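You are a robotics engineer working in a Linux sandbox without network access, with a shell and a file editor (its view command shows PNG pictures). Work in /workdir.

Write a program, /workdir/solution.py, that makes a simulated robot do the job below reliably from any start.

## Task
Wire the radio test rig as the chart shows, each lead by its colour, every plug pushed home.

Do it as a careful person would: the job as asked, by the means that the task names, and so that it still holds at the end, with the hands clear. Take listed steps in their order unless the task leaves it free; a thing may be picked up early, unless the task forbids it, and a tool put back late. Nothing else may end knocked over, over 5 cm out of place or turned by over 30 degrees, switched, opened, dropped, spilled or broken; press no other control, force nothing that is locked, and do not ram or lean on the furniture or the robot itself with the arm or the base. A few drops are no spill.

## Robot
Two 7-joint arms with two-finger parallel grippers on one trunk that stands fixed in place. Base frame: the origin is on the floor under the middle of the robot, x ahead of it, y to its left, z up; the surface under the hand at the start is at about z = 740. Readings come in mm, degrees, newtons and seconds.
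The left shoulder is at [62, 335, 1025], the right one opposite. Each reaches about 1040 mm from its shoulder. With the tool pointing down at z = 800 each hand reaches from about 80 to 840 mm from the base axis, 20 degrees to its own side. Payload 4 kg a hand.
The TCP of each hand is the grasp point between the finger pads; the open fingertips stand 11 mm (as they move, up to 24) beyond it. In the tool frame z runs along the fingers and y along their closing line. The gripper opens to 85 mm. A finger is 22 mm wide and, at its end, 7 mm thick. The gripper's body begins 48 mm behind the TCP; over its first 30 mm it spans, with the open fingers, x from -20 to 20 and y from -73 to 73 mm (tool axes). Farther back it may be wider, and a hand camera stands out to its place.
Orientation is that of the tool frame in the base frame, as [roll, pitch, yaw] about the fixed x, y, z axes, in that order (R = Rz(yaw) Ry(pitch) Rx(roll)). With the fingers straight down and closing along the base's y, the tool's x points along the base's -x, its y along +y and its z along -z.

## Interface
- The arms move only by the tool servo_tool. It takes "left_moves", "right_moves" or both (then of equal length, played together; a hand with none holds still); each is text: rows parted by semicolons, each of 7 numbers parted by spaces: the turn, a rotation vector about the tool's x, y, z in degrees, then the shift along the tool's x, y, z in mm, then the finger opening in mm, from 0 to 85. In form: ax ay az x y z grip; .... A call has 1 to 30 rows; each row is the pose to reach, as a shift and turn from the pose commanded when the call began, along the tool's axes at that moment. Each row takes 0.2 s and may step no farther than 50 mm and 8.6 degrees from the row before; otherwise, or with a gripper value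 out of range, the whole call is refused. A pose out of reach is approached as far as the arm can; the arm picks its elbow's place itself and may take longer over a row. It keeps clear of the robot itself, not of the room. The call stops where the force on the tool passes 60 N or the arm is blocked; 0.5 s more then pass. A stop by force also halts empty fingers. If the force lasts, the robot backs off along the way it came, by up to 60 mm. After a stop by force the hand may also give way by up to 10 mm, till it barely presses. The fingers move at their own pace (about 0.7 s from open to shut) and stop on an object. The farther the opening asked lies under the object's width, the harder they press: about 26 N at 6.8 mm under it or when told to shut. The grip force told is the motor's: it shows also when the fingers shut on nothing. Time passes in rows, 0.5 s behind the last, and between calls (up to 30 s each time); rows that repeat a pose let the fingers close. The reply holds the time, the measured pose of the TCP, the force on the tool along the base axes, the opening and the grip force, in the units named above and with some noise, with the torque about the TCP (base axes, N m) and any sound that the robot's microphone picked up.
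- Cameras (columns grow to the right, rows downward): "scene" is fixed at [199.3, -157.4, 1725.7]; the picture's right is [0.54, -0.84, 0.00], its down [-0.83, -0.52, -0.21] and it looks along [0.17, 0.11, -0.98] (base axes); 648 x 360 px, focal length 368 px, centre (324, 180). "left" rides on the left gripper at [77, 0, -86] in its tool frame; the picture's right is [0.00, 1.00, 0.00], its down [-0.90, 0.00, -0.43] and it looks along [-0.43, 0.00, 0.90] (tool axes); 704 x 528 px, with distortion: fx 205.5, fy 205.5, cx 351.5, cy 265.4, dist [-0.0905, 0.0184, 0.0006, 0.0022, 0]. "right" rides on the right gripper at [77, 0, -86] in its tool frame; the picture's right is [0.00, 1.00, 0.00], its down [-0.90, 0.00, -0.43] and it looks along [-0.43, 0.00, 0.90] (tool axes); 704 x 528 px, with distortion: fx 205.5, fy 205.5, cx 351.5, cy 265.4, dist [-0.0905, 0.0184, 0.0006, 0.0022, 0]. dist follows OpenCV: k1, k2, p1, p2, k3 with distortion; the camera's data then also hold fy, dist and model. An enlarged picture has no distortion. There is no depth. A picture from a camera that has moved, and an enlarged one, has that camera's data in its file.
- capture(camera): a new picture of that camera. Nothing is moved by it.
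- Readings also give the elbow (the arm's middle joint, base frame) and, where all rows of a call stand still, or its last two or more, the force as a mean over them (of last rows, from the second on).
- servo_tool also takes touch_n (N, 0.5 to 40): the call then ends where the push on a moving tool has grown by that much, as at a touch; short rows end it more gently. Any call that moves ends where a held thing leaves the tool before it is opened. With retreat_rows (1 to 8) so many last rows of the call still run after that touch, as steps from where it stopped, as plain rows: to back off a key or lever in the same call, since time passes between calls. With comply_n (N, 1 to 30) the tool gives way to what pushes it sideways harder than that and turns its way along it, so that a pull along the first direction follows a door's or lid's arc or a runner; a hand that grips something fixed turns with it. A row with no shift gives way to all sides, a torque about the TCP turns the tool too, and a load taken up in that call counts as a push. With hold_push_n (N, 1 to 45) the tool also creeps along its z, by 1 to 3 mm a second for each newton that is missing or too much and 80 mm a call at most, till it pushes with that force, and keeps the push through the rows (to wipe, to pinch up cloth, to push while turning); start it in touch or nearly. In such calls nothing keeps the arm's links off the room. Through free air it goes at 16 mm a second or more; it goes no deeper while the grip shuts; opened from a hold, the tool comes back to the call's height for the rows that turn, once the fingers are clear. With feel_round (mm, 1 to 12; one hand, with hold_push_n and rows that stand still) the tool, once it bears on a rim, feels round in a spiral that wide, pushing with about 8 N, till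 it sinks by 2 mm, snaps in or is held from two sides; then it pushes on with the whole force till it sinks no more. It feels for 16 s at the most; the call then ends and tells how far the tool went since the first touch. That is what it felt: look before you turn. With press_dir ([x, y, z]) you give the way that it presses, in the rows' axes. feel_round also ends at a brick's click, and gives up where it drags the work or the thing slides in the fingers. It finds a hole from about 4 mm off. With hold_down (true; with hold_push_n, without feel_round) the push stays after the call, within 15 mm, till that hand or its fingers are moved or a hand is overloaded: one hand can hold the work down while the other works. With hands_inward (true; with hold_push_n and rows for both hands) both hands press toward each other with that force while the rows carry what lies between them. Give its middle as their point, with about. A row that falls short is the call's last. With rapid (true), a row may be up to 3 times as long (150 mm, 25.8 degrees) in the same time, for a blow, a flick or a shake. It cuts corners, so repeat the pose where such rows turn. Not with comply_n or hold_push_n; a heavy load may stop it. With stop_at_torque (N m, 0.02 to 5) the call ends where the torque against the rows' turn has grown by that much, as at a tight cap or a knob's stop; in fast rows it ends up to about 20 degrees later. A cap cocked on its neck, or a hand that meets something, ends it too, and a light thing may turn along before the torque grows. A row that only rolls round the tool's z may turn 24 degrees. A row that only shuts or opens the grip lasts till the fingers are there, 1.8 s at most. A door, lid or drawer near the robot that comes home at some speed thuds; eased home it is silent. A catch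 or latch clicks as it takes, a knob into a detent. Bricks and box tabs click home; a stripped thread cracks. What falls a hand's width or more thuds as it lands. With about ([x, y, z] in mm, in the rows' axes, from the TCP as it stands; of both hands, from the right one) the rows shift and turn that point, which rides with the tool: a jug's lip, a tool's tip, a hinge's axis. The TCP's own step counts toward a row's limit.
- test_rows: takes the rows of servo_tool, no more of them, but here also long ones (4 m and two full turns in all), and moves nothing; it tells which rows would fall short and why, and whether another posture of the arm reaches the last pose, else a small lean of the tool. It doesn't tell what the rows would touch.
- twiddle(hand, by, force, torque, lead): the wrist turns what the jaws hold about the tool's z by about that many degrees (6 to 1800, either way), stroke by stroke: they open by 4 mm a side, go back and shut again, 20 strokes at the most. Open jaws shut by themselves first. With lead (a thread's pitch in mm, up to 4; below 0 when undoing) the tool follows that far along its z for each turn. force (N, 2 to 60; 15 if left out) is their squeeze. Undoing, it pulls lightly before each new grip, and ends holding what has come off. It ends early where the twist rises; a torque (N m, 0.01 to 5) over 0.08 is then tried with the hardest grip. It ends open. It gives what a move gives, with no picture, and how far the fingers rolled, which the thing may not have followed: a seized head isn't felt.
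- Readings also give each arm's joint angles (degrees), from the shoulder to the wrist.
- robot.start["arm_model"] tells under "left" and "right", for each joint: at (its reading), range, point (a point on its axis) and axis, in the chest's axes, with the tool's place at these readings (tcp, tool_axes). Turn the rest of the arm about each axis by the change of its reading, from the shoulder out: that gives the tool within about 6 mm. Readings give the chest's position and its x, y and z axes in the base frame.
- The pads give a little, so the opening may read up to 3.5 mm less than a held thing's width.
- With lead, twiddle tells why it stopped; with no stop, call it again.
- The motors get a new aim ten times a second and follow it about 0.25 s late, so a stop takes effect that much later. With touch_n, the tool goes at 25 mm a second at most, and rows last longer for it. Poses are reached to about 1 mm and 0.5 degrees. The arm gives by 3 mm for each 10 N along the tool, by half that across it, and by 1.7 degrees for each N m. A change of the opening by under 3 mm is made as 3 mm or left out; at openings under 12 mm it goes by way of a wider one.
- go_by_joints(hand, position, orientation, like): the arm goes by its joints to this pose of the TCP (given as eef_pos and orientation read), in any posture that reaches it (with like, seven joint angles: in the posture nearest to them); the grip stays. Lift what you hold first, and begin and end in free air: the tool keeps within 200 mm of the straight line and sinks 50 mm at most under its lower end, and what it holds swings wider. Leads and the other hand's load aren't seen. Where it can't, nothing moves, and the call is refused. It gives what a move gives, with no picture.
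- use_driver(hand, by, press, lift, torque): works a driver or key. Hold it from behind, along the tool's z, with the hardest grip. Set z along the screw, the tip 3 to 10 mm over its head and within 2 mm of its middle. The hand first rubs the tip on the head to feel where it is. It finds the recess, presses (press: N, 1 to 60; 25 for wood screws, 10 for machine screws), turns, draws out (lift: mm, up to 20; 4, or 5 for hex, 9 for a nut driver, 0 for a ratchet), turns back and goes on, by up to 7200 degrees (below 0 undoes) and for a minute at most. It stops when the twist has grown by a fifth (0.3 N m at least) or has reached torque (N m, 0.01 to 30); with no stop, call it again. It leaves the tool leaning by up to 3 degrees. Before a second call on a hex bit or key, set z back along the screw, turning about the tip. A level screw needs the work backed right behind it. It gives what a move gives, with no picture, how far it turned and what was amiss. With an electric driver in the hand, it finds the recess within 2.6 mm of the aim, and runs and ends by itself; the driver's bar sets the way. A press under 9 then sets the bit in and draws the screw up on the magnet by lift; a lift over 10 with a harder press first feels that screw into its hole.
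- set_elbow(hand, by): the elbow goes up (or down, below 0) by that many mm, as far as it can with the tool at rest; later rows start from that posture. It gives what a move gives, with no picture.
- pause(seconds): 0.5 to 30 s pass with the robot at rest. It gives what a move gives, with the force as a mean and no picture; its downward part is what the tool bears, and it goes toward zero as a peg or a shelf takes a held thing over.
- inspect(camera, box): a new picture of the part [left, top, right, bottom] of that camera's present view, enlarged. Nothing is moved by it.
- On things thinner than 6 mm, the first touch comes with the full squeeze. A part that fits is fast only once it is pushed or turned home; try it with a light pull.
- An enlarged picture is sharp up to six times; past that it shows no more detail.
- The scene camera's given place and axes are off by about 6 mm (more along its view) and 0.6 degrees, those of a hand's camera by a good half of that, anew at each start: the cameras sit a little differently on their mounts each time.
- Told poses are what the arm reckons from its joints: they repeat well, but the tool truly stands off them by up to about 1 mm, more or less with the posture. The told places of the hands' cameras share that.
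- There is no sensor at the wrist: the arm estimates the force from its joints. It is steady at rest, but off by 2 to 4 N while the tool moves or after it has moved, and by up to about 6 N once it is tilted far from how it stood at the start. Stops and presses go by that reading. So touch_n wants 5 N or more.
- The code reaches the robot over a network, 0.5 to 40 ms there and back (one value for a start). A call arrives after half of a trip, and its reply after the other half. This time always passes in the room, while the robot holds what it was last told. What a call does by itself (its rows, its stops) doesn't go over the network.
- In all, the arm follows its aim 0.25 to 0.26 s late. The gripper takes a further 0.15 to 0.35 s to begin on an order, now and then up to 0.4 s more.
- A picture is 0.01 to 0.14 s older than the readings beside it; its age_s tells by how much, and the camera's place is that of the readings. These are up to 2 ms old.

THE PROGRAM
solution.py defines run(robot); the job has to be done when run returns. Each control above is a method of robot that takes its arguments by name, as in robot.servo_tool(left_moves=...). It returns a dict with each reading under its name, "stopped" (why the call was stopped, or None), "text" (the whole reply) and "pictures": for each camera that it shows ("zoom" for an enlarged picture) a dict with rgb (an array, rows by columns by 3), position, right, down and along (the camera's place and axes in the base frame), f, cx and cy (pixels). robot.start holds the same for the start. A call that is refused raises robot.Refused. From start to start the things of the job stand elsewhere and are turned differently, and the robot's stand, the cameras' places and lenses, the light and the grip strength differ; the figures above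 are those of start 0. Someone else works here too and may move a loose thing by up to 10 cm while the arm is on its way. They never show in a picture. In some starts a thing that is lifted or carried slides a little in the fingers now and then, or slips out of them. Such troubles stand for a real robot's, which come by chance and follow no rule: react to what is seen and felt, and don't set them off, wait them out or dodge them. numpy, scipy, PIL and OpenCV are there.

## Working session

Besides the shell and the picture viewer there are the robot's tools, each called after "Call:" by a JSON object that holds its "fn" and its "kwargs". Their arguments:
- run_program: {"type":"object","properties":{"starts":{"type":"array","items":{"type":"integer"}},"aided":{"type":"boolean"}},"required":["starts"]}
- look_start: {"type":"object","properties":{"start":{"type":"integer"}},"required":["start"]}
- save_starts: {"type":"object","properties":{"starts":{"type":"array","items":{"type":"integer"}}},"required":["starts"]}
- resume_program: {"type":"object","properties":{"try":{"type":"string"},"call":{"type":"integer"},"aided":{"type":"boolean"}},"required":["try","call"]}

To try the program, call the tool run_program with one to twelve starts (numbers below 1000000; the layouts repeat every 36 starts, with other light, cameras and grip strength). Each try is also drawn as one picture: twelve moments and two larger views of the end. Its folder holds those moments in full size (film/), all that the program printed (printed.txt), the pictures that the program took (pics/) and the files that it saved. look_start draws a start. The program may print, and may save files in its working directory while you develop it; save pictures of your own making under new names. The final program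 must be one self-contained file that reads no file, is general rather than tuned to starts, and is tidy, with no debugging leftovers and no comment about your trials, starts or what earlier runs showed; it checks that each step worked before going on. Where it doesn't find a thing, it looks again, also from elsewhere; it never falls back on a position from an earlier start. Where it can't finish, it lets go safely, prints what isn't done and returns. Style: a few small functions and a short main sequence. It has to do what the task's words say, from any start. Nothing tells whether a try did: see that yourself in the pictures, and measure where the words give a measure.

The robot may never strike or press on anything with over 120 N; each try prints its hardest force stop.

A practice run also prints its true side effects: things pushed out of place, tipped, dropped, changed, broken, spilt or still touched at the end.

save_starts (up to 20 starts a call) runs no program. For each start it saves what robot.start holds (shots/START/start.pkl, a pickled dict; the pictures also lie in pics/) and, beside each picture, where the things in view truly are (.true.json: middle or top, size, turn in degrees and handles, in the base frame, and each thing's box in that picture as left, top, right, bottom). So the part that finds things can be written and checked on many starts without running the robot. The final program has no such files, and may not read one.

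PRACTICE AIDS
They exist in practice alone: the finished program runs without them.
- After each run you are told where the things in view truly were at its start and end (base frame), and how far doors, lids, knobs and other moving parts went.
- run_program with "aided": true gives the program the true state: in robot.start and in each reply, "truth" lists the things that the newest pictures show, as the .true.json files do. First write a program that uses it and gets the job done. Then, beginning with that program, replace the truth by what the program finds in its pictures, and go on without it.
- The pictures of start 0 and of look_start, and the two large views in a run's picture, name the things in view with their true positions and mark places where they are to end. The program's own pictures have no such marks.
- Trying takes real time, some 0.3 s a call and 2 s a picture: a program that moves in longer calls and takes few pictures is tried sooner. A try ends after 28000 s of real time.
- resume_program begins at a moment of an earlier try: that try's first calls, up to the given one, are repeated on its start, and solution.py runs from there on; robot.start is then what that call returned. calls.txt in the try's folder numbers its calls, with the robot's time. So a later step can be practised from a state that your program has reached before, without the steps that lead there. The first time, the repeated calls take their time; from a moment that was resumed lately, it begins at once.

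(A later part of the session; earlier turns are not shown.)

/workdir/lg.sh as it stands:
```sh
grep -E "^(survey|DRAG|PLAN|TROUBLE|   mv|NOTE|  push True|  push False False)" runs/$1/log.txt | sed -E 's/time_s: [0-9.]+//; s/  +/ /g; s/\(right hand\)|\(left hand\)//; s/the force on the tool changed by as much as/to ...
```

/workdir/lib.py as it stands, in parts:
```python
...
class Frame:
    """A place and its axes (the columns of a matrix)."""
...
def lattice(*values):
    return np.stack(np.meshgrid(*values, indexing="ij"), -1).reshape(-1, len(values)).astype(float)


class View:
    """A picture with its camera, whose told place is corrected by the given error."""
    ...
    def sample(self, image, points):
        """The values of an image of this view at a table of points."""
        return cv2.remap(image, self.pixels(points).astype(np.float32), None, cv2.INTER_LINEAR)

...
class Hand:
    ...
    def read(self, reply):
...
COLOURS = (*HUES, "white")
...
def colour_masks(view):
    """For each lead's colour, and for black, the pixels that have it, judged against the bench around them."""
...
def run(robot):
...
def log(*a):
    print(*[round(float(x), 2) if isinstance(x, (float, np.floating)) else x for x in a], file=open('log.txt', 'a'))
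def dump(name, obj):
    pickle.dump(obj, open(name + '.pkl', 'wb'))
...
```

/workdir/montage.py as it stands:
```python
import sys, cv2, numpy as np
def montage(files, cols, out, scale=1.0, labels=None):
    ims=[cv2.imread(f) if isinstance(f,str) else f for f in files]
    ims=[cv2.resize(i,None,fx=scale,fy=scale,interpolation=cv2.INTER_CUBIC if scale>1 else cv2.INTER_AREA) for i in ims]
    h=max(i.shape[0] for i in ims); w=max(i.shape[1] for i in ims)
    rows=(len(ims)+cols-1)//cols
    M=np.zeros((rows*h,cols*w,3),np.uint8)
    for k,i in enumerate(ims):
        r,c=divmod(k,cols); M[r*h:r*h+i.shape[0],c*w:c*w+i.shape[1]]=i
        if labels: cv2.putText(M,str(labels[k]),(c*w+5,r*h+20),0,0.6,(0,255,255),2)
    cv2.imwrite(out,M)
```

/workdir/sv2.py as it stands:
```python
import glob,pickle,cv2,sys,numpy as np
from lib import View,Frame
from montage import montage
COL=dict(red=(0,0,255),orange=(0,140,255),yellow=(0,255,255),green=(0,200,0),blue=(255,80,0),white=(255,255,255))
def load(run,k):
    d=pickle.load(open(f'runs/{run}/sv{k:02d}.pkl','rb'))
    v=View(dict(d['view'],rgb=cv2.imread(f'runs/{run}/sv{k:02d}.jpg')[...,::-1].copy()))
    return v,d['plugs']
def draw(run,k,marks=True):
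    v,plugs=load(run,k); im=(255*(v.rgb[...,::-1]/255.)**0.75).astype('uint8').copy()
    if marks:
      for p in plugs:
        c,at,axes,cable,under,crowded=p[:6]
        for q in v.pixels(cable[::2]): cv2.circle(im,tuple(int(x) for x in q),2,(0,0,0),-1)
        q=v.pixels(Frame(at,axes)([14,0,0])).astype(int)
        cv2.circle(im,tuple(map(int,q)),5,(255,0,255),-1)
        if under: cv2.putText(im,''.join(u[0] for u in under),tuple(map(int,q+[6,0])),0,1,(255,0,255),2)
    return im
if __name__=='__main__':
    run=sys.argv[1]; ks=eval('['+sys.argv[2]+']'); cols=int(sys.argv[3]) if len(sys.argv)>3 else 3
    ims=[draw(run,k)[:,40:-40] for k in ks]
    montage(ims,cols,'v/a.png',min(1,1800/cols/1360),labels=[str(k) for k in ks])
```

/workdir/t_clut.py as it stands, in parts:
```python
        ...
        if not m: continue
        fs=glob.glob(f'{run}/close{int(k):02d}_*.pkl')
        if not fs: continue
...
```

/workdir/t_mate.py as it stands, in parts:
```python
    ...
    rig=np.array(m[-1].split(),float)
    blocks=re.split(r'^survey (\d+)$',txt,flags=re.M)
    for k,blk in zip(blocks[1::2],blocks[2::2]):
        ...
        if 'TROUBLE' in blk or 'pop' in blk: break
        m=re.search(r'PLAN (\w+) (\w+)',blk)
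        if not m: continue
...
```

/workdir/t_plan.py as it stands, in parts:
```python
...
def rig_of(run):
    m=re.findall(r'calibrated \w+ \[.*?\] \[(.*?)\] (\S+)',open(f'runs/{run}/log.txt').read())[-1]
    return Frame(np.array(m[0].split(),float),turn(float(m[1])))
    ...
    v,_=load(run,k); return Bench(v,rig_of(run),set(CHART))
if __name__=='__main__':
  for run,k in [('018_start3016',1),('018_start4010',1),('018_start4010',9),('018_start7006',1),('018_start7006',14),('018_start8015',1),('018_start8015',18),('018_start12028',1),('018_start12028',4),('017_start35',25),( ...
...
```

Call:
{"fn": "run_program", "kwargs": {"starts": [3016,4010,7006,8015,12028,366,727,1089,1455,1816,2179,2540]}}

```text
start 3016: the program ran to its end; ended at 591 s after 519 calls; force stops 0; side effects: none; picture: runs/019_start3016/film.png
truly, at the start (base frame, mm): yellow lead middle [301.0, -171.0, 742.0]; yellow plug middle [400.0, -157.0, 744.0], turned -94.0 degrees; yellow plug middle [397.0, -199.0, 744.0], turned -94.0 degrees; blue lead middle [309.0, 99.0, 742.0]; blue plug middle [408.0, 112.0, 744.0], turned -95.0 degrees; blue plug middle [405.0, 70.0, 744.0], turned -95.0 degrees; white lead middle [337.0, -410.0, 742.0]; white plug middle [433.0, -384.0, 744.0], turned -87.0 degrees; white plug middle [436.0, -425.0, 744.0], turned -87.0 degrees; green lead middle [275.0, -111.0, 743.0]; green plug middle [371.0, -81.0, 744.0], turned -85.0 degrees; green plug middle [374.0, -123.0, 744.0], turned -84.0 degrees; red lead middle [331.0, -86.0, 742.0]; red plug middle [426.0, -53.0, 744.0], turned -83.0 degrees; red plug middle [431.0, -95.0, 744.0], turned -83.0 degrees; orange lead middle [321.0, -283.0, 742.0]
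truly, at the end (base frame, mm): yellow lead middle [378.0, -27.0, 750.0]; yellow plug middle [458.0, -82.0, 767.0], turned -90.0 degrees; yellow plug middle [458.0, 25.0, 767.0], turned -90.0 degrees; blue lead middle [387.0, -14.0, 759.0]; blue plug middle [458.0, -109.0, 767.0], turned -90.0 degrees; blue plug middle [458.0, 80.0, 767.0], turned -90.0 degrees; white lead middle [377.0, -204.0, 754.0]; white plug middle [458.0, -270.0, 767.0], turned -90.0 degrees; white plug middle [458.0, -136.0, 767.0], turned -90.0 degrees; green lead middle [474.0, -66.0, 770.0]; green plug middle [458.0, -30.0, 767.0], turned -90.0 degrees; green plug middle [599.0, -46.0, 748.0], turned 28.0 degrees; red lead middle [400.0, -285.0, 760.0]; red plug middle [458.0, -190.0, 767.0], turned -90.0 degrees; red plug middle [458.0, -380.0, 767.0], turned -90.0 degrees; orange lead middle [364.0, -270.0, 751.0]
Not plugged in: 4

start 4010: the program ran to its end; ended at 487 s after 376 calls; force stops 0; side effects: none; picture: runs/019_start4010/film.png
truly, at the start (base frame, mm): yellow lead middle [518.0, -59.0, 742.0]; yellow plug middle [616.0, -77.0, 744.0], turned -112.0 degrees; yellow plug middle [601.0, -116.0, 744.0], turned -112.0 degrees; blue lead middle [463.0, 183.0, 742.0]; blue plug middle [562.0, 169.0, 744.0], turned -110.0 degrees; blue plug middle [548.0, 130.0, 744.0], turned -110.0 degrees; white lead middle [580.0, -270.0, 742.0]; white plug middle [679.0, -283.0, 744.0], turned -109.0 degrees; white plug middle [665.0, -322.0, 744.0], turned -109.0 degrees; green lead middle [587.0, -54.0, 743.0]; green plug middle [666.0, -43.0, 744.0], turned -63.0 degrees; green plug middle [685.0, -80.0, 744.0], turned -63.0 degrees; red lead middle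 [490.0, 71.0, 742.0]; red plug middle [590.0, 86.0, 744.0], turned -94.0 degrees; red plug middle [587.0, 44.0, 744.0], turned -94.0 degrees; orange lead middle [593.0, -195.0, 742.0]
truly, at the end (base frame, mm): yellow lead middle [624.0, 71.0, 754.0]; yellow plug middle [708.0, 18.0, 767.0], turned -90.0 degrees; yellow plug middle [708.0, 125.0, 767.0], turned -90.0 degrees; blue lead middle [623.0, 86.0, 755.0]; blue plug middle [708.0, 180.0, 767.0], turned -90.0 degrees; blue plug middle [708.0, -9.0, 767.0], turned -90.0 degrees; white lead middle [627.0, -103.0, 755.0]; white plug middle [708.0, -169.0, 767.0], turned -90.0 degrees; white plug middle [708.0, -36.0, 767.0], turned -90.0 degrees; green lead middle [624.0, 30.0, 751.0]; green plug middle [708.0, 70.0, 766.0], turned -90.0 degrees; green plug middle [707.0, -62.0, 767.0], turned -99.0 degrees; red lead middle [637.0, -184.0, 759.0]; red plug middle [708.0, -280.0, 767.0], turned -90.0 degrees; red plug middle [708.0, -90.0, 767.0], turned -90.0 degrees; orange lead middle [614.0, -170.0, 752.0]
All twelve plugs are home.

start 7006: the program ran to its end; ended at 465 s after 368 calls; force stops 0; side effects: none; picture: runs/019_start7006/film.png
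truly, at the start (base frame, mm): yellow lead middle [355.0, -131.0, 742.0]; yellow plug middle [430.0, -65.0, 744.0], turned -61.0 degrees; yellow plug middle [450.0, -102.0, 744.0], turned -61.0 degrees; blue lead middle [339.0, 197.0, 742.0]; blue plug middle [439.0, 196.0, 744.0], turned -103.0 degrees; blue plug middle [430.0, 155.0, 744.0], turned -103.0 degrees; white lead middle [242.0, -221.0, 741.0]; white plug middle [334.0, -184.0, 745.0], turned -80.0 degrees; white plug middle [342.0, -225.0, 744.0], turned -80.0 degrees; green lead middle [334.0, -33.0, 742.0]; green plug middle [421.0, 17.0, 744.0], turned -72.0 degrees; green plug middle [434.0, -23.0, 744.0], turned -72.0 degrees; red lead middle [414.0, 41.0, 742.0]; red plug middle [481.0, 10.0, 744.0], turned -89.0 degrees; red plug middle [481.0, -32.0, 744.0], turned -89.0 degrees; orange lead middle [317.0, -180.0, 760.0]
truly, at the end (base frame, mm): yellow lead middle [422.0, 72.0, 754.0]; yellow plug middle [508.0, 18.0, 767.0], turned -90.0 degrees; yellow plug middle [508.0, 125.0, 767.0], turned -90.0 degrees; blue lead middle [423.0, 86.0, 755.0]; blue plug middle [508.0, 180.0, 767.0], turned -90.0 degrees; blue plug middle [508.0, -9.0, 767.0], turned -90.0 degrees; white lead middle [428.0, -102.0, 759.0]; white plug middle [508.0, -170.0, 767.0], turned -90.0 degrees; white plug middle [508.0, -36.0, 767.0], turned -90.0 degrees; green lead middle [417.0, 10.0, 751.0]; green plug middle [508.0, 70.0, 767.0], turned -90.0 degrees; green plug middle [508.0, -63.0, 767.0], turned -90.0 degrees; red lead middle [443.0, -187.0, 771.0]; red plug middle [508.0, -280.0, 767.0], turned -90.0 degrees; red plug middle [508.0, -90.0, 767.0], turned -90.0 degrees; orange lead middle [426.0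, -183.0, 764.0]
All twelve plugs are home.

start 8015: the program ran to its end; ended at 493 s after 390 calls; force stops 0; side effects: none; picture: runs/019_start8015/film.png
truly, at the start (base frame, mm): yellow lead middle [349.0, -94.0, 742.0]; yellow plug middle [442.0, -57.0, 744.0], turned -80.0 degrees; yellow plug middle [449.0, -98.0, 744.0], turned -80.0 degrees; blue lead middle [437.0, 90.0, 742.0]; blue plug middle [531.0, 122.0, 744.0], turned -80.0 degrees; blue plug middle [538.0, 80.0, 744.0], turned -80.0 degrees; white lead middle [440.0, -358.0, 742.0]; white plug middle [512.0, -289.0, 744.0], turned -58.0 degrees; white plug middle [535.0, -324.0, 744.0], turned -58.0 degrees; green lead middle [413.0, -39.0, 742.0]; green plug middle [513.0, -33.0, 744.0], turned -101.0 degrees; green plug middle [505.0, -75.0, 744.0], turned -101.0 degrees; red lead middle [360.0, 18.0, 742.0]; red plug middle [450.0, 62.0, 744.0], turned -76.0 degrees; red plug middle [460.0, 21.0, 744.0], turned -76.0 degrees; orange lead middle [360.0, -241.0, 742.0]
truly, at the end (base frame, mm): yellow lead middle [473.0, 20.0, 755.0]; yellow plug middle [558.0, -32.0, 767.0], turned -90.0 degrees; yellow plug middle [558.0, 75.0, 767.0], turned -90.0 degrees; blue lead middle [473.0, 37.0, 753.0]; blue plug middle [558.0, 130.0, 767.0], turned -90.0 degrees; blue plug middle [558.0, -59.0, 767.0], turned -90.0 degrees; white lead middle [510.0, -123.0, 759.0]; white plug middle [558.0, -86.0, 767.0], turned -90.0 degrees; white plug middle [558.0, -220.0, 767.0], turned -90.0 degrees; green lead middle [464.0, -50.0, 752.0]; green plug middle [557.0, 19.0, 767.0], turned -84.0 degrees; green plug middle [557.0, -112.0, 767.0], turned -96.0 degrees;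 red lead middle [486.0, -234.0, 760.0]; red plug middle [558.0, -330.0, 767.0], turned -90.0 degrees; red plug middle [558.0, -140.0, 767.0], turned -90.0 degrees; orange lead middle [464.0, -222.0, 753.0]
All twelve plugs are home.

start 12028: the program ran to its end; ended at 472 s after 395 calls; force stops 0; side effects: none; picture: runs/019_start12028/film.png
truly, at the start (base frame, mm): yellow lead middle [442.0, -96.0, 742.0]; yellow plug middle [543.0, -81.0, 744.0], turned -93.0 degrees; yellow plug middle [537.0, -123.0, 744.0], turned -93.0 degrees; blue lead middle [346.0, 91.0, 743.0]; blue plug middle [412.0, 167.0, 744.0], turned -52.0 degrees; blue plug middle [431.0, 139.0, 745.0], turned -53.0 degrees; white lead middle [410.0, -261.0, 742.0]; white plug middle [507.0, -237.0, 744.0], turned -88.0 degrees; white plug middle [509.0, -279.0, 744.0], turned -88.0 degrees; green lead middle [382.0, -27.0, 742.0]; green plug middle [471.0, 19.0, 744.0], turned -74.0 degrees; green plug middle [482.0, -21.0, 744.0], turned -74.0 degrees; red lead middle [424.0, 75.0, 742.0]; red plug middle [523.0, 91.0, 744.0], turned -93.0 degrees; red plug middle [521.0, 49.0, 744.0], turned -94.0 degrees; orange lead middle [360.0, -130.0, 743.0]
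truly, at the end (base frame, mm): yellow lead middle [474.0, 71.0, 755.0]; yellow plug middle [558.0, 18.0, 767.0], turned -90.0 degrees; yellow plug middle [558.0, 125.0, 767.0], turned -90.0 degrees; blue lead middle [472.0, 87.0, 753.0]; blue plug middle [558.0, 180.0, 767.0], turned -87.0 degrees; blue plug middle [558.0, -9.0, 767.0], turned -93.0 degrees; white lead middle [454.0, -167.0, 748.0]; white plug middle [516.0, -232.0, 745.0], turned -136.0 degrees; white plug middle [558.0, -170.0, 767.0], turned -90.0 degrees; green lead middle [466.0, 3.0, 752.0]; green plug middle [558.0, 70.0, 767.0], turned -90.0 degrees; green plug middle [558.0, -63.0, 767.0], turned -91.0 degrees; red lead middle [487.0, -185.0, 760.0]; red plug middle [558.0, -280.0, 767.0], turned -90.0 degrees; red plug middle [558.0, -90.0, 767.0], turned -90.0 degrees; orange lead middle [475.0, -170.0, 751.0]
Not plugged in: 3

start 366: the program ran to its end; ended at 606 s after 475 calls; force stops 0; side effects: none; picture: runs/019_start366/film.png
truly, at the start (base frame, mm): yellow lead middle [402.0, -134.0, 742.0]; yellow plug middle [501.0, -127.0, 744.0], turned -98.0 degrees; yellow plug middle [496.0, -169.0, 744.0], turned -98.0 degrees; blue lead middle [323.0, 140.0, 742.0]; blue plug middle [423.0, 135.0, 744.0], turned -105.0 degrees; blue plug middle [412.0, 94.0, 744.0], turned -105.0 degrees; white lead middle [416.0, -379.0, 742.0]; white plug middle [491.0, -313.0, 744.0], turned -61.0 degrees; white plug middle [512.0, -349.0, 744.0], turned -61.0 degrees; green lead middle [423.0, -24.0, 742.0]; green plug middle [523.0, -28.0, 744.0], turned -104.0 degrees; green plug middle [513.0, -69.0, 744.0], turned -104.0 degrees; red lead middle [414.0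, 69.0, 743.0]; red plug middle [512.0, 66.0, 744.0], turned -103.0 degrees; red plug middle [503.0, 26.0, 744.0], turned -103.0 degrees; orange lead middle [403.0, -244.0, 742.0]
truly, at the end (base frame, mm): yellow lead middle [483.0, 50.0, 754.0]; yellow plug middle [558.0, 75.0, 767.0], turned -90.0 degrees; yellow plug middle [558.0, -32.0, 767.0], turned -90.0 degrees; blue lead middle [473.0, 36.0, 756.0]; blue plug middle [558.0, 130.0, 767.0], turned -90.0 degrees; blue plug middle [558.0, -59.0, 767.0], turned -90.0 degrees; white lead middle [477.0, -154.0, 755.0]; white plug middle [558.0, -220.0, 767.0], turned -90.0 degrees; white plug middle [558.0, -86.0, 767.0], turned -90.0 degrees; green lead middle [468.0, -28.0, 752.0]; green plug middle [558.0, 20.0, 767.0], turned -90.0 degrees; green plug middle [556.0, -113.0, 767.0], turned -94.0 degrees; red lead middle [486.0, -241.0, 764.0]; red plug middle [558.0, -330.0, 767.0], turned -90.0 degrees; red plug middle [558.0, -140.0, 767.0], turned -90.0 degrees; orange lead middle [464.0, -222.0, 752.0]
All twelve plugs are home.

start 727: the program ran to its end; ended at 479 s after 376 calls; force stops 0; side effects: none; picture: runs/019_start727/film.png
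truly, at the start (base frame, mm): yellow lead middle [376.0, -96.0, 742.0]; yellow plug middle [474.0, -78.0, 744.0], turned -91.0 degrees; yellow plug middle [473.0, -120.0, 744.0], turned -91.0 degrees; blue lead middle [321.0, 187.0, 742.0]; blue plug middle [421.0, 179.0, 744.0], turned -107.0 degrees; blue plug middle [409.0, 139.0, 744.0], turned -107.0 degrees; white lead middle [310.0, -256.0, 742.0]; white plug middle [409.0, -273.0, 744.0], turned -112.0 degrees; white plug middle [393.0, -312.0, 744.0], turned -112.0 degrees; green lead middle [311.0, -69.0, 743.0]; green plug middle [409.0, -51.0, 744.0], turned -92.0 degrees; green plug middle [408.0, -93.0, 744.0], turned -92.0 degrees; red lead middle [327.0, 83.0, 742.0]; red plug middle [428.0, 88.0, 744.0], turned -100.0 degrees; red plug middle [421.0, 46.0, 744.0], turned -100.0 degrees; orange lead middle [380.0, -213.0, 742.0]
truly, at the end (base frame, mm): yellow lead middle [434.0, 88.0, 756.0]; yellow plug middle [508.0, 125.0, 767.0], turned -90.0 degrees; yellow plug middle [508.0, 18.0, 767.0], turned -90.0 degrees; blue lead middle [423.0, 88.0, 755.0]; blue plug middle [508.0, 180.0, 767.0], turned -90.0 degrees; blue plug middle [508.0, -9.0, 767.0], turned -90.0 degrees; white lead middle [426.0, -103.0, 755.0]; white plug middle [508.0, -170.0, 767.0], turned -90.0 degrees; white plug middle [508.0, -36.0, 767.0], turned -90.0 degrees; green lead middle [424.0, -7.0, 752.0]; green plug middle [508.0, -64.0, 767.0], turned -90.0 degrees; green plug middle [508.0, 70.0, 767.0], turned -90.0 degrees; red lead middle [437.0, -185.0, 758.0]; red plug middle [508.0, -280.0, 767.0], turned -90.0 degrees; red plug middle [508.0, -90.0, 767.0], turned -90.0 degrees; orange lead middle [414.0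, -172.0, 752.0]
All twelve plugs are home.

start 1089: the program ran to its end; ended at 562 s after 450 calls; force stops 2, the hardest at 70 N; side effects: none; picture: runs/019_start1089/film.png
truly, at the start (base frame, mm): yellow lead middle [378.0, -112.0, 742.0]; yellow plug middle [471.0, -76.0, 744.0], turned -80.0 degrees; yellow plug middle [478.0, -117.0, 744.0], turned -81.0 degrees; blue lead middle [358.0, 252.0, 742.0]; blue plug middle [450.0, 212.0, 744.0], turned -125.0 degrees; blue plug middle [426.0, 178.0, 744.0], turned -125.0 degrees; white lead middle [355.0, -358.0, 742.0]; white plug middle [428.0, -289.0, 744.0], turned -58.0 degrees; white plug middle [450.0, -325.0, 744.0], turned -58.0 degrees; green lead middle [296.0, -31.0, 742.0]; green plug middle [394.0, -6.0, 744.0], turned -88.0 degrees; green plug middle [395.0, -48.0, 744.0], turned -88.0 degrees; red lead middle [351.0, 59.0, 742.0]; red plug middle [432.0, 117.0, 744.0], turned -67.0 degrees; red plug middle [449.0, 79.0, 744.0], turned -67.0 degrees; orange lead middle [308.0, -150.0, 742.0]
truly, at the end (base frame, mm): yellow lead middle [429.0, 87.0, 760.0]; yellow plug middle [508.0, 125.0, 767.0], turned -90.0 degrees; yellow plug middle [508.0, 18.0, 767.0], turned -90.0 degrees; blue lead middle [437.0, 86.0, 756.0]; blue plug middle [508.0, -9.0, 767.0], turned -91.0 degrees; blue plug middle [508.0, 180.0, 767.0], turned -90.0 degrees; white lead middle [427.0, -104.0, 755.0]; white plug middle [508.0, -170.0, 767.0], turned -90.0 degrees; white plug middle [508.0, -36.0, 767.0], turned -90.0 degrees; green lead middle [416.0, 4.0, 753.0]; green plug middle [508.0, 70.0, 767.0], turned -90.0 degrees; green plug middle [508.0, -64.0, 767.0], turned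 -90.0 degrees; red lead middle [437.0, -185.0, 758.0]; red plug middle [508.0, -280.0, 767.0], turned -90.0 degrees; red plug middle [508.0, -90.0, 767.0], turned -90.0 degrees; orange lead middle [414.0, -171.0, 752.0]
All twelve plugs are home.

start 1455: the program ran to its end; ended at 445 s after 358 calls; force stops 0; side effects: none; picture: runs/019_start1455/film.png
truly, at the start (base frame, mm): yellow lead middle [411.0, -113.0, 743.0]; yellow plug middle [509.0, -107.0, 745.0], turned -101.0 degrees; yellow plug middle [507.0, -150.0, 745.0], turned -99.0 degrees; blue lead middle [425.0, 135.0, 742.0]; blue plug middle [523.0, 158.0, 744.0], turned -89.0 degrees; blue plug middle [523.0, 116.0, 744.0], turned -89.0 degrees; white lead middle [474.0, -318.0, 742.0]; white plug middle [569.0, -287.0, 744.0], turned -83.0 degrees; white plug middle [574.0, -328.0, 744.0], turned -83.0 degrees; green lead middle [494.0, -105.0, 742.0]; green plug middle [568.0, -38.0, 744.0], turned -61.0 degrees; green plug middle [589.0, -75.0, 744.0], turned -59.0 degrees; red lead middle [402.0, -19.0, 742.0]; red plug middle [479.0, 45.0, 744.0], turned -63.0 degrees; red plug middle [499.0, 8.0, 744.0], turned -63.0 degrees; orange lead middle [482.0, -204.0, 742.0]
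truly, at the end (base frame, mm): yellow lead middle [524.0, 21.0, 753.0]; yellow plug middle [608.0, -32.0, 767.0], turned -90.0 degrees; yellow plug middle [608.0, 75.0, 767.0], turned -90.0 degrees; blue lead middle [535.0, 36.0, 759.0]; blue plug middle [608.0, -59.0, 767.0], turned -90.0 degrees; blue plug middle [608.0, 130.0, 767.0], turned -90.0 degrees; white lead middle [527.0, -154.0, 755.0]; white plug middle [608.0, -220.0, 767.0], turned -90.0 degrees; white plug middle [608.0, -86.0, 767.0], turned -90.0 degrees; green lead middle [516.0, -47.0, 752.0]; green plug middle [608.0, 20.0, 767.0], turned -90.0 degrees; green plug middle [608.0, -113.0, 767.0], turned -90.0 degrees; red lead middle [536.0, -235.0, 760.0]; red plug middle [608.0, -330.0, 767.0], turned -90.0 degrees; red plug middle [608.0, -140.0, 767.0], turned -90.0 degrees; orange lead middle [514.0, -222.0, 753.0]
All twelve plugs are home.

start 1816: the program ran to its end; ended at 447 s after 368 calls; force stops 0; side effects: none; picture: runs/019_start1816/film.png
truly, at the start (base frame, mm): yellow lead middle [344.0, -163.0, 742.0]; yellow plug middle [430.0, -113.0, 744.0], turned -71.0 degrees; yellow plug middle [444.0, -152.0, 744.0], turned -71.0 degrees; blue lead middle [297.0, 44.0, 742.0]; blue plug middle [373.0, 110.0, 744.0], turned -61.0 degrees; blue plug middle [393.0, 73.0, 744.0], turned -61.0 degrees; white lead middle [303.0, -287.0, 742.0]; white plug middle [398.0, -317.0, 744.0], turned -119.0 degrees; white plug middle [378.0, -353.0, 744.0], turned -119.0 degrees; green lead middle [323.0, -77.0, 742.0]; green plug middle [412.0, -31.0, 744.0], turned -75.0 degrees; green plug middle [424.0, -72.0, 744.0], turned -75.0 degrees; red lead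 middle [374.0, 15.0, 742.0]; red plug middle [470.0, 45.0, 744.0], turned -85.0 degrees; red plug middle [474.0, 3.0, 744.0], turned -85.0 degrees; orange lead middle [393.0, -251.0, 742.0]
truly, at the end (base frame, mm): yellow lead middle [424.0, 15.0, 755.0]; yellow plug middle [508.0, -32.0, 767.0], turned -90.0 degrees; yellow plug middle [508.0, 75.0, 767.0], turned -90.0 degrees; blue lead middle [424.0, 39.0, 754.0]; blue plug middle [508.0, 130.0, 767.0], turned -90.0 degrees; blue plug middle [508.0, -59.0, 767.0], turned -90.0 degrees; white lead middle [427.0, -154.0, 754.0]; white plug middle [508.0, -220.0, 767.0], turned -90.0 degrees; white plug middle [508.0, -86.0, 767.0], turned -90.0 degrees; green lead middle [416.0, -39.0, 751.0]; green plug middle [508.0, 20.0, 767.0], turned -90.0 degrees; green plug middle [507.0, -113.0, 766.0], turned -95.0 degrees; red lead middle [437.0, -235.0, 758.0]; red plug middle [508.0, -330.0, 767.0], turned -90.0 degrees; red plug middle [508.0, -140.0, 767.0], turned -89.0 degrees; orange lead middle [414.0, -222.0, 752.0]
All twelve plugs are home.

start 2179: the program ran to its end; ended at 462 s after 363 calls; force stops 0; side effects: none; picture: runs/019_start2179/film.png
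truly, at the start (base frame, mm): yellow lead middle [413.0, -106.0, 742.0]; yellow plug middle [509.0, -78.0, 744.0], turned -85.0 degrees; yellow plug middle [512.0, -120.0, 744.0], turned -85.0 degrees; blue lead middle [439.0, 143.0, 742.0]; blue plug middle [515.0, 210.0, 744.0], turned -60.0 degrees; blue plug middle [535.0, 173.0, 744.0], turned -61.0 degrees; white lead middle [340.0, -251.0, 740.0]; white plug middle [436.0, -220.0, 744.0], turned -84.0 degrees; white plug middle [440.0, -262.0, 744.0], turned -84.0 degrees; green lead middle [456.0, 7.0, 742.0]; green plug middle [556.0, 13.0, 744.0], turned -99.0 degrees; green plug middle [550.0, -29.0, 744.0], turned -99.0 degrees; red lead middle [470.0, 92.0, 743.0]; red plug middle [567.0, 117.0, 744.0], turned -84.0 degrees; red plug middle [569.0, 75.0, 744.0], turned -85.0 degrees; orange lead middle [416.0, -187.0, 742.0]
truly, at the end (base frame, mm): yellow lead middle [521.0, 71.0, 754.0]; yellow plug middle [608.0, 18.0, 767.0], turned -90.0 degrees; yellow plug middle [608.0, 125.0, 767.0], turned -90.0 degrees; blue lead middle [536.0, 85.0, 759.0]; blue plug middle [608.0, -9.0, 767.0], turned -90.0 degrees; blue plug middle [608.0, 180.0, 767.0], turned -90.0 degrees; white lead middle [527.0, -103.0, 755.0]; white plug middle [608.0, -170.0, 767.0], turned -90.0 degrees; white plug middle [608.0, -36.0, 767.0], turned -90.0 degrees; green lead middle [516.0, 3.0, 751.0]; green plug middle [608.0, 70.0, 767.0], turned -90.0 degrees; green plug middle [608.0, -63.0, 767.0], turned -90.0 degrees; red lead middle [537.0, -185.0, 758.0]; red plug middle [608.0, -279.0, 767.0], turned -90.0 degrees; red plug middle [608.0, -90.0, 767.0], turned -90.0 degrees; orange lead middle [514.0, -166.0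, 752.0]
All twelve plugs are home.

start 2540: the program ran to its end; ended at 548 s after 434 calls; force stops 0; side effects: none; picture: runs/019_start2540/film.png
truly, at the start (base frame, mm): yellow lead middle [446.0, -186.0, 742.0]; yellow plug middle [528.0, -130.0, 744.0], turned -68.0 degrees; yellow plug middle [544.0, -168.0, 744.0], turned -68.0 degrees; blue lead middle [462.0, 155.0, 742.0]; blue plug middle [561.0, 172.0, 744.0], turned -93.0 degrees; blue plug middle [559.0, 130.0, 744.0], turned -93.0 degrees; white lead middle [427.0, -346.0, 742.0]; white plug middle [522.0, -315.0, 744.0], turned -84.0 degrees; white plug middle [527.0, -356.0, 744.0], turned -84.0 degrees; green lead middle [493.0, -82.0, 742.0]; green plug middle [593.0, -91.0, 744.0], turned -107.0 degrees; green plug middle [580.0, -131.0, 744.0], turned -107.0 degrees; red lead middle [474.0, 5.0, 742.0]; red plug middle [556.0, 62.0, 744.0], turned -67.0 degrees; red plug middle [572.0, 23.0, 744.0], turned -67.0 degrees; orange lead middle [484.0, -300.0, 742.0]
truly, at the end (base frame, mm): yellow lead middle [523.0, 20.0, 753.0]; yellow plug middle [608.0, -33.0, 767.0], turned -91.0 degrees; yellow plug middle [608.0, 75.0, 767.0], turned -90.0 degrees; blue lead middle [536.0, 36.0, 758.0]; blue plug middle [608.0, -59.0, 767.0], turned -90.0 degrees; blue plug middle [608.0, 130.0, 767.0], turned -90.0 degrees; white lead middle [527.0, -154.0, 754.0]; white plug middle [608.0, -220.0, 767.0], turned -90.0 degrees; white plug middle [608.0, -87.0, 767.0], turned -88.0 degrees; green lead middle [517.0, -32.0, 752.0]; green plug middle [608.0, 20.0, 767.0], turned -90.0 degrees; green plug middle [607.0, -113.0, 767.0], turned -94.0 degrees; red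 lead middle [538.0, -235.0, 759.0]; red plug middle [608.0, -330.0, 767.0], turned -90.0 degrees; red plug middle [608.0, -140.0, 767.0], turned -90.0 degrees; orange lead middle [528.0, -221.0, 752.0]
All twelve plugs are home.
```

```bash
cd /workdir; sed -i 's/s\/DRAG (\[a-z\])\[a-z\]+ (\[lr\])\[a-z\]+ \[0-9\]+ \[-0-9\]+\/DRAG \\1\//s\/DRAG ([a-z])[a-z]+ ([lr])[a-z]+ ([0-9]+) [-0-9]+\/DRAG \\1\\3\//' lg.sh; for d in runs/019_start*; do s=${d#runs/}; echo "== $s"; sh lg.sh $s | sed -E 's/ [lr](8|2|14|-4) / /g'; done
```

```text
== 019_start1089
#1 o>GEA #2 o>6 #3 r>5 #4 r>BAT #5 #6 #7 b>AIL mv short 47 F [-1 1 1] w 12.0 ['OOR: row 1 (row 1: the arm would mee'] !!right hand did not get to its place #8 #9 #10 DRAG b175 [-59 258] [-199 298] [-194 -261] mv short 28 F [2 0 6] w 11.6 11 : the force on the tool passed its limit at 70 [] !!left hand did not get to its place #11 #12 DRAG b174 [-59 258] [-199 298] [-204 -271] mv short 25 F [-1 2 4] w 14.4 12 : the force on the tool passed its limit at 64 [] !!left hand did not get to its place #13 #14 DRAG b0 [-89 228] [-49 228] [-138 -109] #15 #16 b>AIL #17 #18 b>2 #19 #20 DRAG y59 [-29 -66] [-89 -36] [-186 -248] #21 y>1 #22 DRAG y0 [-87 -20] [-57 20] [ -97 -105] #23 DRAG y0 [-52 6] [-62 -24] [ -90 -121] #24 y>ELE #25 g>RUD #26 g>4 #27 w>THR #28 w>3 #29 
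== 019_start12028
#1 g>4 #2 g>RUD #3 b>AIL #4 b>2 #5 o>6 #6 o>GEA #7 DRAG y48 [-22 -73] [-92 -73] [-121 -191] #8 y>1 #9 y>ELE #10 w>THR #11 #12 #13 DRAG r142 [-35 140] [-165 150] [-164 -268] #14 #15 #16 DRAG r148 [-128 113] [-168 113] [-198 -238] #17 #18 #19 DRAG r146 [-140 147] [-180 147] [-210 -250] #20 #21 #22 r>5 #23 #24 #25 r>BAT #26 #27 #28 
== 019_start1455
#1 o>GEA #2 o>6 #3 y>1 #4 y>ELE #5 g>4 #6 DRAG g0 [-41 65] [-51 25] [ -93 -109] #7 g>RUD #8 DRAG w43 [ -39 -186] [ -99 -196] [-127 -188] #9 w>THR #10 w>3 #11 DRAG r133 [-110 110] [-180 60] [-202 -284] #12 r>5 #13 r>BAT #14 b>AIL #15 b>2 #16 
== 019_start1816
#1 o>GEA #2 o>6 #3 r>5 #4 r>BAT #5 g>4 #6 g>RUD #7 b>AIL #8 b>2 #9 y>1 #10 DRAG y0 [-57 -55] [-57 -5] [-104 -116] #11 DRAG y0 [-53 -17] [-53 23] [-108 -112] #12 DRAG y161 [-48 12] [-188 42] [-174 -203] #13 DRAG y161 [-52 8] [-182 28] [-174 -201] #14 y>ELE #15 w>THR #16 w>3 #17 
== 019_start2179
#1 g>4 #2 g>RUD #3 y>1 #4 y>ELE #5 #6 o>GEA #7 #8 o>6 #9 #10 DRAG r150 [-38 125] [-178 115] [-166 -278] #11 r>5 #12 r>BAT #13 b>AIL #14 b>2 #15 DRAG w0 [-174 -169] [-214 -169] [-244 -284] #16 w>THR #17 w>3 #18 
== 019_start2540
#1 g>RUD #2 g>4 #3 y>1 #4 #5 y>ELE #6 #7 o>GEA #8 #9 o>6 #10 #11 w>THR #12 #13 w>3 #14 #15 DRAG r141 [-36 124] [-166 64] [-154 -266] mv short 3 F [2 0 4] w 13.3 4 : touch [] mv short 1 F [ 2 1 -1] w 0.0 ['heard: pop'] #16 DRAG g82 [-42 107] [-102 57] [-136 -200] #17 DRAG g0 [-91 77] [-101 37] [-173 -190] #18 g>RUD #19 DRAG r83 [-60 160] [-110 170] [-163 -217] #20 DRAG r152 [-106 91] [-176 111] [-208 -281] #21 r>5 #22 r>BAT #23 b>AIL #24 b>2 #25 
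== 019_start3016
#1 g>4 #2 g>RUD #3 o>6 #4 o>GEA #5 y>1 mv short 0 F [-0 -0 1] w 85.2 ['heard: pop, pop'] #6 #7 #8 y>ELE #9 #10 #11 w>THR #12 #13 #14 w>3 #15 #16 #17 DRAG r72 [-33 97] [-103 87] [-131 -202] #18 #19 #20 DRAG r0 [-44 54] [-104 44] [-131 -192] #21 #22 #23 r>5 #24 #25 #26 r>BAT #27 #28 #29 g>RUD mv short 66 F [-0 -2 0] w 12.0 ['OOR: row 4 (row 4: joint 6, 7 at its'] !!right hand did not get to its place mv short 20 F [ 1 -2 3] w 12.0 ['OOR: row 11 (row 11: joint 7 at its '] mv short 179 F [-2 -0 1] w 84.8 ['OOR: row 1 (row 1: joint 6, 7 at its'] #30 mv short 246 F [-0 -1 2] w 84.8 ['OOR: row 1 (row 1: joint 6, 7 at its'] #31 mv short 174 F [-1 2 1] w 84.8 ['OOR: row 1 (row 1: joint 6, 7 at its'] #32 mv short 272 F [-2 -0 1] w 84.8 ['OOR: row 3 (row 3: joint 6, 7 at its'] DRAG g18 [-118 67] [-88 107] [-74 -65] #33 #34 #35 g>RUD #36 #37 #38 b>AIL #39 #40 #41 b>2 #42 #43 #44 
== 019_start366
#1 g>RUD #2 g>4 #3 y>1 #4 DRAG y0 [-58 -31] [-58 29] [-106 -146] #5 DRAG y161 [-180 27] [-190 57] [-150 -215] mv short 3 F [-0 1 2] w 13.7 4 : touch [] mv short 33 F [1 2 0] w 0.0 12 : touch ['heard: pop'] !!right hand did not get to its place #6 DRAG g111 [-30 112] [-140 92] [-127 -216] #7 DRAG y0 [-203 -8] [-153 12] [-177 -192] #8 y>ELE #9 g>RUD #10 #11 o>GEA #12 #13 o>6 #14 #15 w>THR #16 #17 w>3 #18 #19 DRAG r165 [-46 164] [-186 174] [-209 -266] #20 DRAG r121 [-90 193] [-200 223] [-259 -280] #21 DRAG r134 [-106 198] [-176 218] [-245 -281] #22 r>5 #23 DRAG r0 [-142 201] [-112 141] [-145 -160] #24 DRAG r148 [-114 148] [-174 88] [-166 -209] #25 r>BAT #26 b>AIL #27 b>2 #28 
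== 019_start4010
#1 g>RUD #2 g>4 #3 y>1 #4 y>ELE #5 o>6 #6 o>GEA #7 w>THR #8 w>3 #9 DRAG r150 [-120 101] [-200 102] [-205 -285] #10 DRAG r154 [-125 97] [-175 147] [-212 -268] mv short 40 F [ 5 -4 -0] w 1.4 9 : touch [] !!right hand did not get to its place #11 DRAG r157 [-132 100] [-182 130] [-215 -272] #12 b>AIL #13 b>2 #14 DRAG r0 [-190 88] [-189 58] [-249 -249] #15 r>5 #16 r>BAT #17 
== 019_start7006
#1 g>4 #2 g>RUD #3 o>6 #4 o>GEA #5 DRAG r93 [-26 18] [-116 58] [-105 -195] #6 y>1 #7 y>ELE #8 w>THR #9 w>3 #10 DRAG r137 [-94 83] [-174 93] [-183 -248] #11 DRAG r146 [-110 95] [-170 165] [-166 -224] mv short 7 F [2 1 0] w 13.1 4 : touch [] #12 DRAG r146 [-110 95] [-170 165] [-166 -224] #13 r>5 #14 r>BAT #15 b>AIL #16 b>2 #17 
== 019_start727
#1 g>4 #2 g>RUD #3 y>1 #4 DRAG y54 [-35 -25] [-75 -25] [ -76 -134] mv short 46 F [-2 1 -2] w 2.1 9 : touch w ['heard: pop'] !!left hand did not get to its place #5 DRAG y64 [-42 -25] [-92 -15] [ -92 -156] #6 g>4 #7 y>ELE #8 o>GEA #9 o>6 #10 DRAG r88 [-80 136] [-130 146] [-158 -209] #11 r>5 #12 r>BAT #13 b>AIL #14 b>2 #15 w>THR #16 w>3 #17 
== 019_start8015
#1 g>4 #2 g>RUD #3 o>GEA #4 o>6 #5 w>THR #6 DRAG w0 [ -40 -193] [ -70 -123] [-127 -186] #7 DRAG w109 [ -94 -181] [-134 -171] [-127 -197] #8 w>3 #9 r>5 #10 r>BAT #11 b>AIL #12 b>2 #13 DRAG y121 [-109 3] [-149 -7] [-177 -218] #14 DRAG y155 [-116 44] [-176 34] [-205 -265] mv short 25 F [ 2 -1 2] w 1.3 11 : touch [] !!right hand did not get to its place #15 DRAG y166 [-138 41] [-188 41] [-218 -268] mv short 35 F [ 5 -0 -1] w 2.0 7 : touch [] !!right hand did not get to its place #16 DRAG y166 [-141 43] [-191 43] [-221 -271] #17 y>1 #18 y>ELE #19 
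```

```bash
cd /workdir && cat > mm.py <<'EOF'
import sys
from sv2 import draw
from montage import montage
items=[a.split(':') for a in sys.argv[2:]]
ims=[];labs=[]
for s,ks in items:
    for k in ks.split(','):
        ims.append(draw(f'{sys.argv[1]}_start{s}',int(k))[:,40:-40]); labs.append(f'{s} #{k}')
montage(ims,3,'v/a.png',600/1360,labels=labs)
EOF
python3 mm.py 019 3016:5,6,29 12028:11,17,28 1089:7,10,15 727:3,4,5
```

```text
(no output)
```

View /workdir/v/a.png

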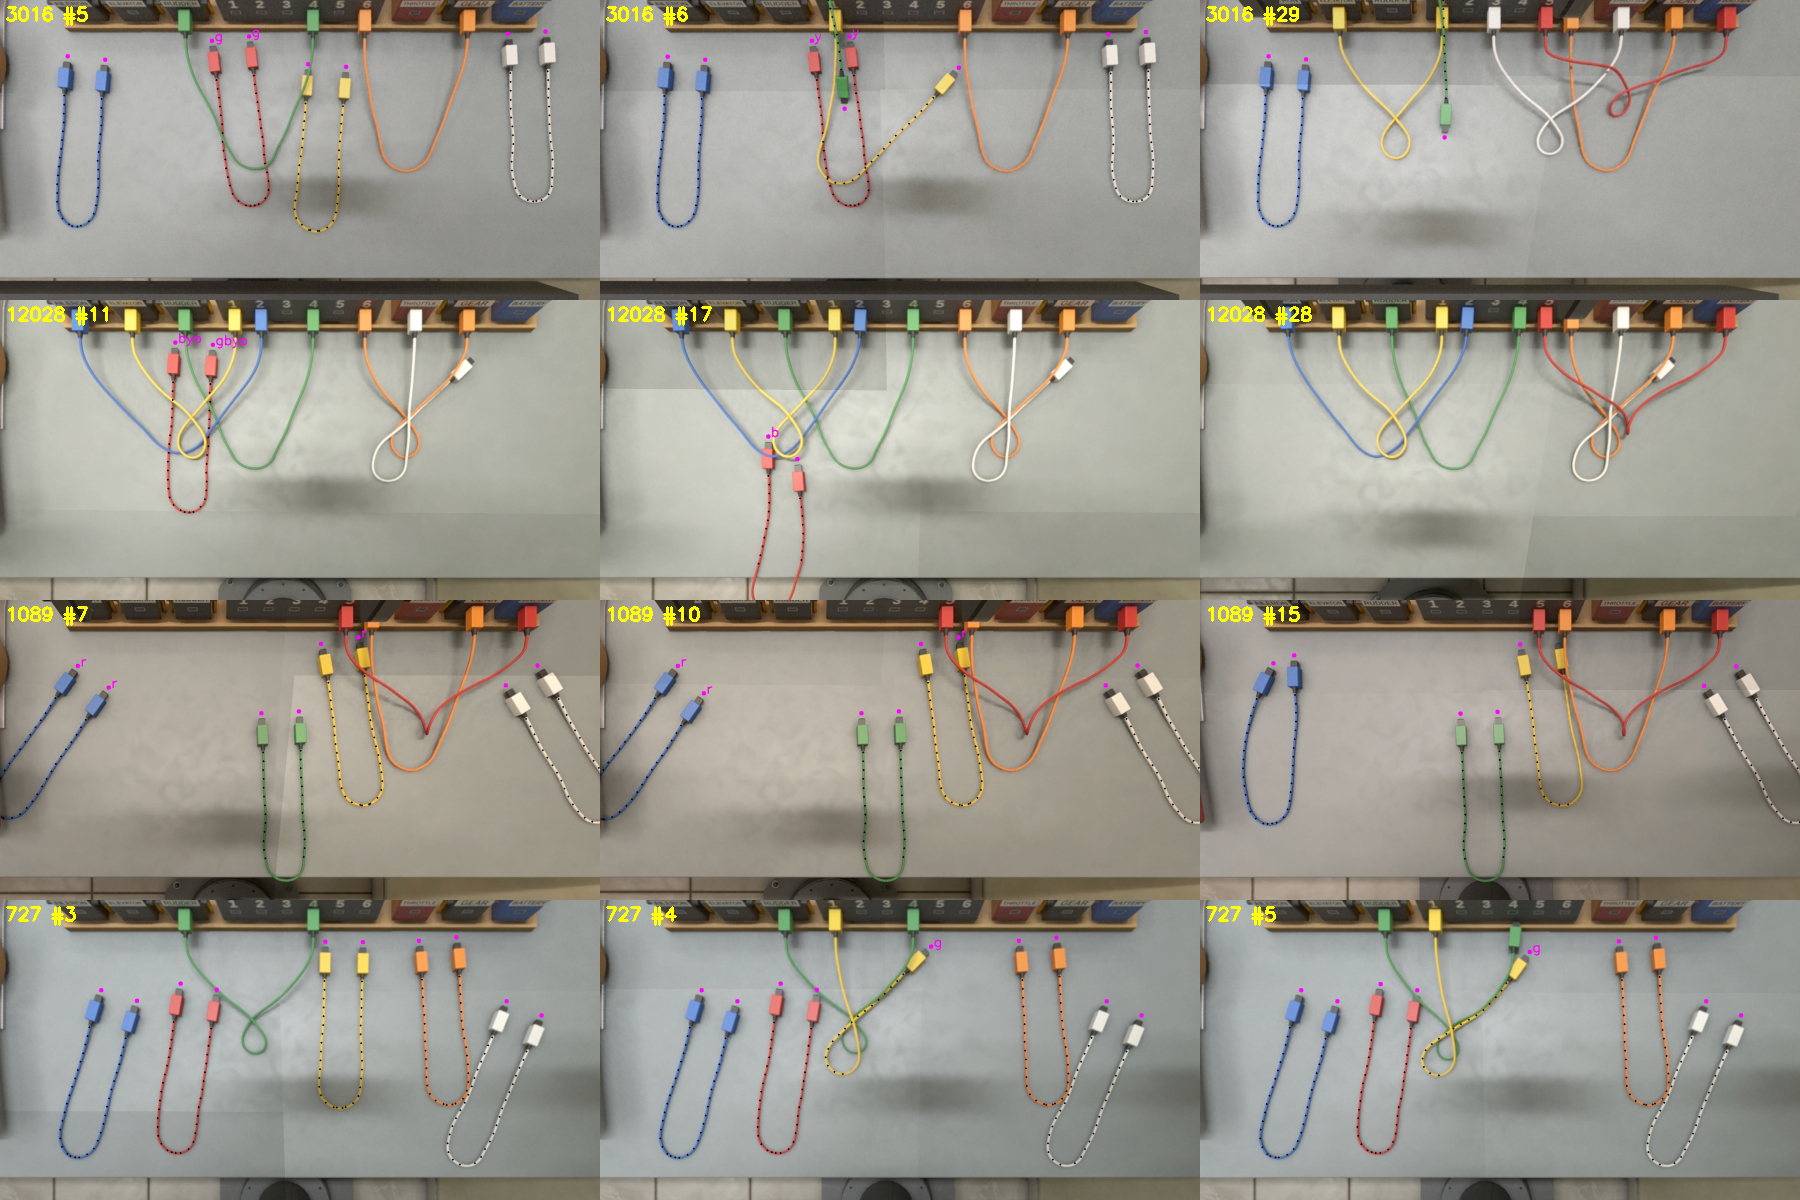

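```bash
cd /workdir && grep -B8 "^survey 11$" runs/019_start12028/log.txt | grep white; grep -B8 "^survey 28$" runs/019_start12028/log.txt | grep white; grep "would mee" runs/019_start1089/log.txt; cat > t_cover.py <<'EOF'
import glob,pickle,re,sys,numpy as np,cv2
from multiprocessing import Pool
from lib import *
def close(f):
    d=pickle.load(open(f,'rb'))
    return [View(dict(v,rgb=cv2.imdecode(v['rgb'],1))) for v in d['views']],Frame(*d['plug']),Frame(*d['frame'])
def one(run):
    rows=[]
    txt=open(run+'/log.txt').read()
    blocks=re.split(r'^survey (\d+)$',txt,flags=re.M)
    for k,blk in zip(blocks[1::2],blocks[2::2]):
        m=re.search(r'PLAN (\w+) (\w+)',blk)
        fs=glob.glob(f'{run}/close{int(k):02d}_*.pkl')
        if not m or not fs: continue
        views,_,fr_=close(fs[0])
        a=[];b=[]
        for v in views:
            masks=colour_masks(v)
            other=sum(masks[c] for c in COLOURS if c!=m[1]).clip(0,1)*(1-masks[m[1]])
            a.append(v.sample(other,fr_(lattice(np.arange(-21,-1,.5),np.arange(-4.5,5,.5),[4.5]))[None]).mean())
            b.append(v.sample(masks[m[1]],fr_(lattice(np.arange(-24,8,.5),np.r_[-15:-11:.5,11.5:15.5:.5],[0]))[None]).mean())
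        t=re.search(r'TROUBLE the (.{22})',blk)
        rows.append((np.round(a,2),np.round(b,2),run[5:].replace('start',''),k,m[1][0],m[2][:3],t[1] if t else '', 'POP'*('pop' in blk),fs[0]))
    return rows
if __name__=='__main__':
    rows=sum(Pool(4).map(one,sorted(glob.glob('runs/01[789]_start*'))),[])
    pickle.dump(rows,open('cover.pkl','wb'))
    for r in sorted(rows,key=lambda r:-r[0].mean()):
        if r[0].max()>0.03 or r[1].min()>0.04 or r[7]: print(*r[:-1])
    print(len(rows))
EOF
python3 t_cover.py
```

```text
  seen white 0.71 0.52 0.27 [ -45. -186.] -45 no
  seen white 0.71 0.52 0.27 [ -45. -186.] -45 no
  seen white 0.81 0.51 0.16 [ -45. -187.] -46 no
  seen white 0.81 0.51 0.16 [ -45. -187.] -46 no
  seen white 0.68 0.14 0.01 [-272.   65.] -67 no
  seen white 0.63 0.11 0.24 [-262.   71.] 11 no
  seen white 0.63 0.13 0.0 [-270.   62.] -62 no
  seen white 0.62 0.18 0.19 [-279.   87.] 94 no
   mv right 207.6 [408. 191. 815.] short 47 F [-1.  1.  1.] w 12.0  ['right hand out of reach, approached as far as the arm can: row 1 (row 1: the arm would mee'] [ 76.  64.  45.  64. 138. -66. -68.]
[0.37 0.28] [0. 0.] 018_7006 23 g 4  POP
[0.29 0.32] [0. 0.] 018_8015 26 w 3  
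[0.35 0.16] [0. 0.] 018_8015 53 y 1 fingers met something  
[0.27 0.19] [0. 0.] 018_8015 19 y ELE  POP
[0.2  0.22] [0.02 0.  ] 018_7006 39 y 1 fingers did not close  
[0.22 0.2 ] [0. 0.] 018_8015 22 w 3 fingers met something  
[0.35 0.07] [0. 0.] 018_12028 44 w 3 fingers met something  
[0.3  0.11] [0. 0.] 018_12028 50 g RUD  
[0.22 0.19] [0.   0.01] 019_3016 5 y 1  POP
[0.29 0.1 ] [0. 0.] 018_4010 17 y 1 fingers did not close  
[0.19 0.19] [0. 0.] 018_4010 10 r BAT  POP
[0.19 0.19] [0. 0.] 018_7006 17 g 4 fingers met something  
[0.27 0.08] [0.   0.05] 017_12 14 w THR  
[0.18 0.16] [0. 0.] 017_35 14 g RUD fingers met something  
[0.16 0.16] [0. 0.] 017_35 15 g RUD fingers met something  
[0.   0.32] [0. 0.] 018_12028 8 g 4  
[0.27 0.03] [0. 0.] 019_1816 14 y ELE  
[0.04 0.25] [0.  0.1] 018_8015 29 w THR fingers did not close  POP
[0.14 0.14] [0. 0.] 018_4010 35 y 1 fingers met something  
[0.15 0.12] [0. 0.] 018_4010 38 y 1 fingers met something  
[0.26 0.  ] [0. 0.] 017_21 8 y 1 fingers met something  
[0.25 0.  ] [0. 0.] 017_21 7 y 1 fingers met something  
[0.03 0.22] [0. 0.] 017_35 25 w THR fingers met something  
[0.14 0.1 ] [0.   0.03] 018_7006 33 y 1 fingers met something  
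[0.03 0.21] [0. 0.] 017_35 27 w THR  POP
[0.22 0.  ] [0. 0.] 018_8015 40 y 1 fingers did not close  
[0.11 0.07] [0.13 0.13] 018_5012 17 g 4 fingers did not close  
[0.08 0.07] [0. 0.] 018_7006 26 g 4  
[0.   0.13] [0. 0.] 018_9031 10 w THR  
[0.   0.12] [0. 0.] 019_1816 16 w 3  
[0.   0.11] [0. 0.] 019_1816 15 w THR  
[0.06 0.04] [0. 0.] 018_11019 32 g 4  
[0.   0.08] [0. 0.] 017_11 12 w 3  
[0.06 0.01] [0. 0.] 018_4010 27 y 1 fingers did not close  
[0.   0.05] [0. 0.] 018_6030 15 w 3  
[0.04 0.  ] [0.   0.01] 018_11019 18 y 1  
[0. 0.] [0. 0.] 017_13 15 g 4  POP
[0. 0.] [0. 0.] 017_21 9 y ELE fingers met something  POP
[0. 0.] [0.08 0.06] 017_5 8 o 6  
[0. 0.] [0. 0.] 018_10009 21 g 4  POP
[0. 0.] [0. 0.] 018_11019 30 g 4 right hand did not get POP
[0. 0.] [0.01 0.  ] 018_12028 17 o GEA  POP
[0. 0.] [0.06 0.05] 018_4010 5 o 6  
[0. 0.] [0.   0.05] 018_7006 14 g RUD  POP
[0. 0.] [0.06 0.05] 019_1816 1 o GEA  
[0. 0.] [0.06 0.07] 019_4010 5 o 6  
458
```

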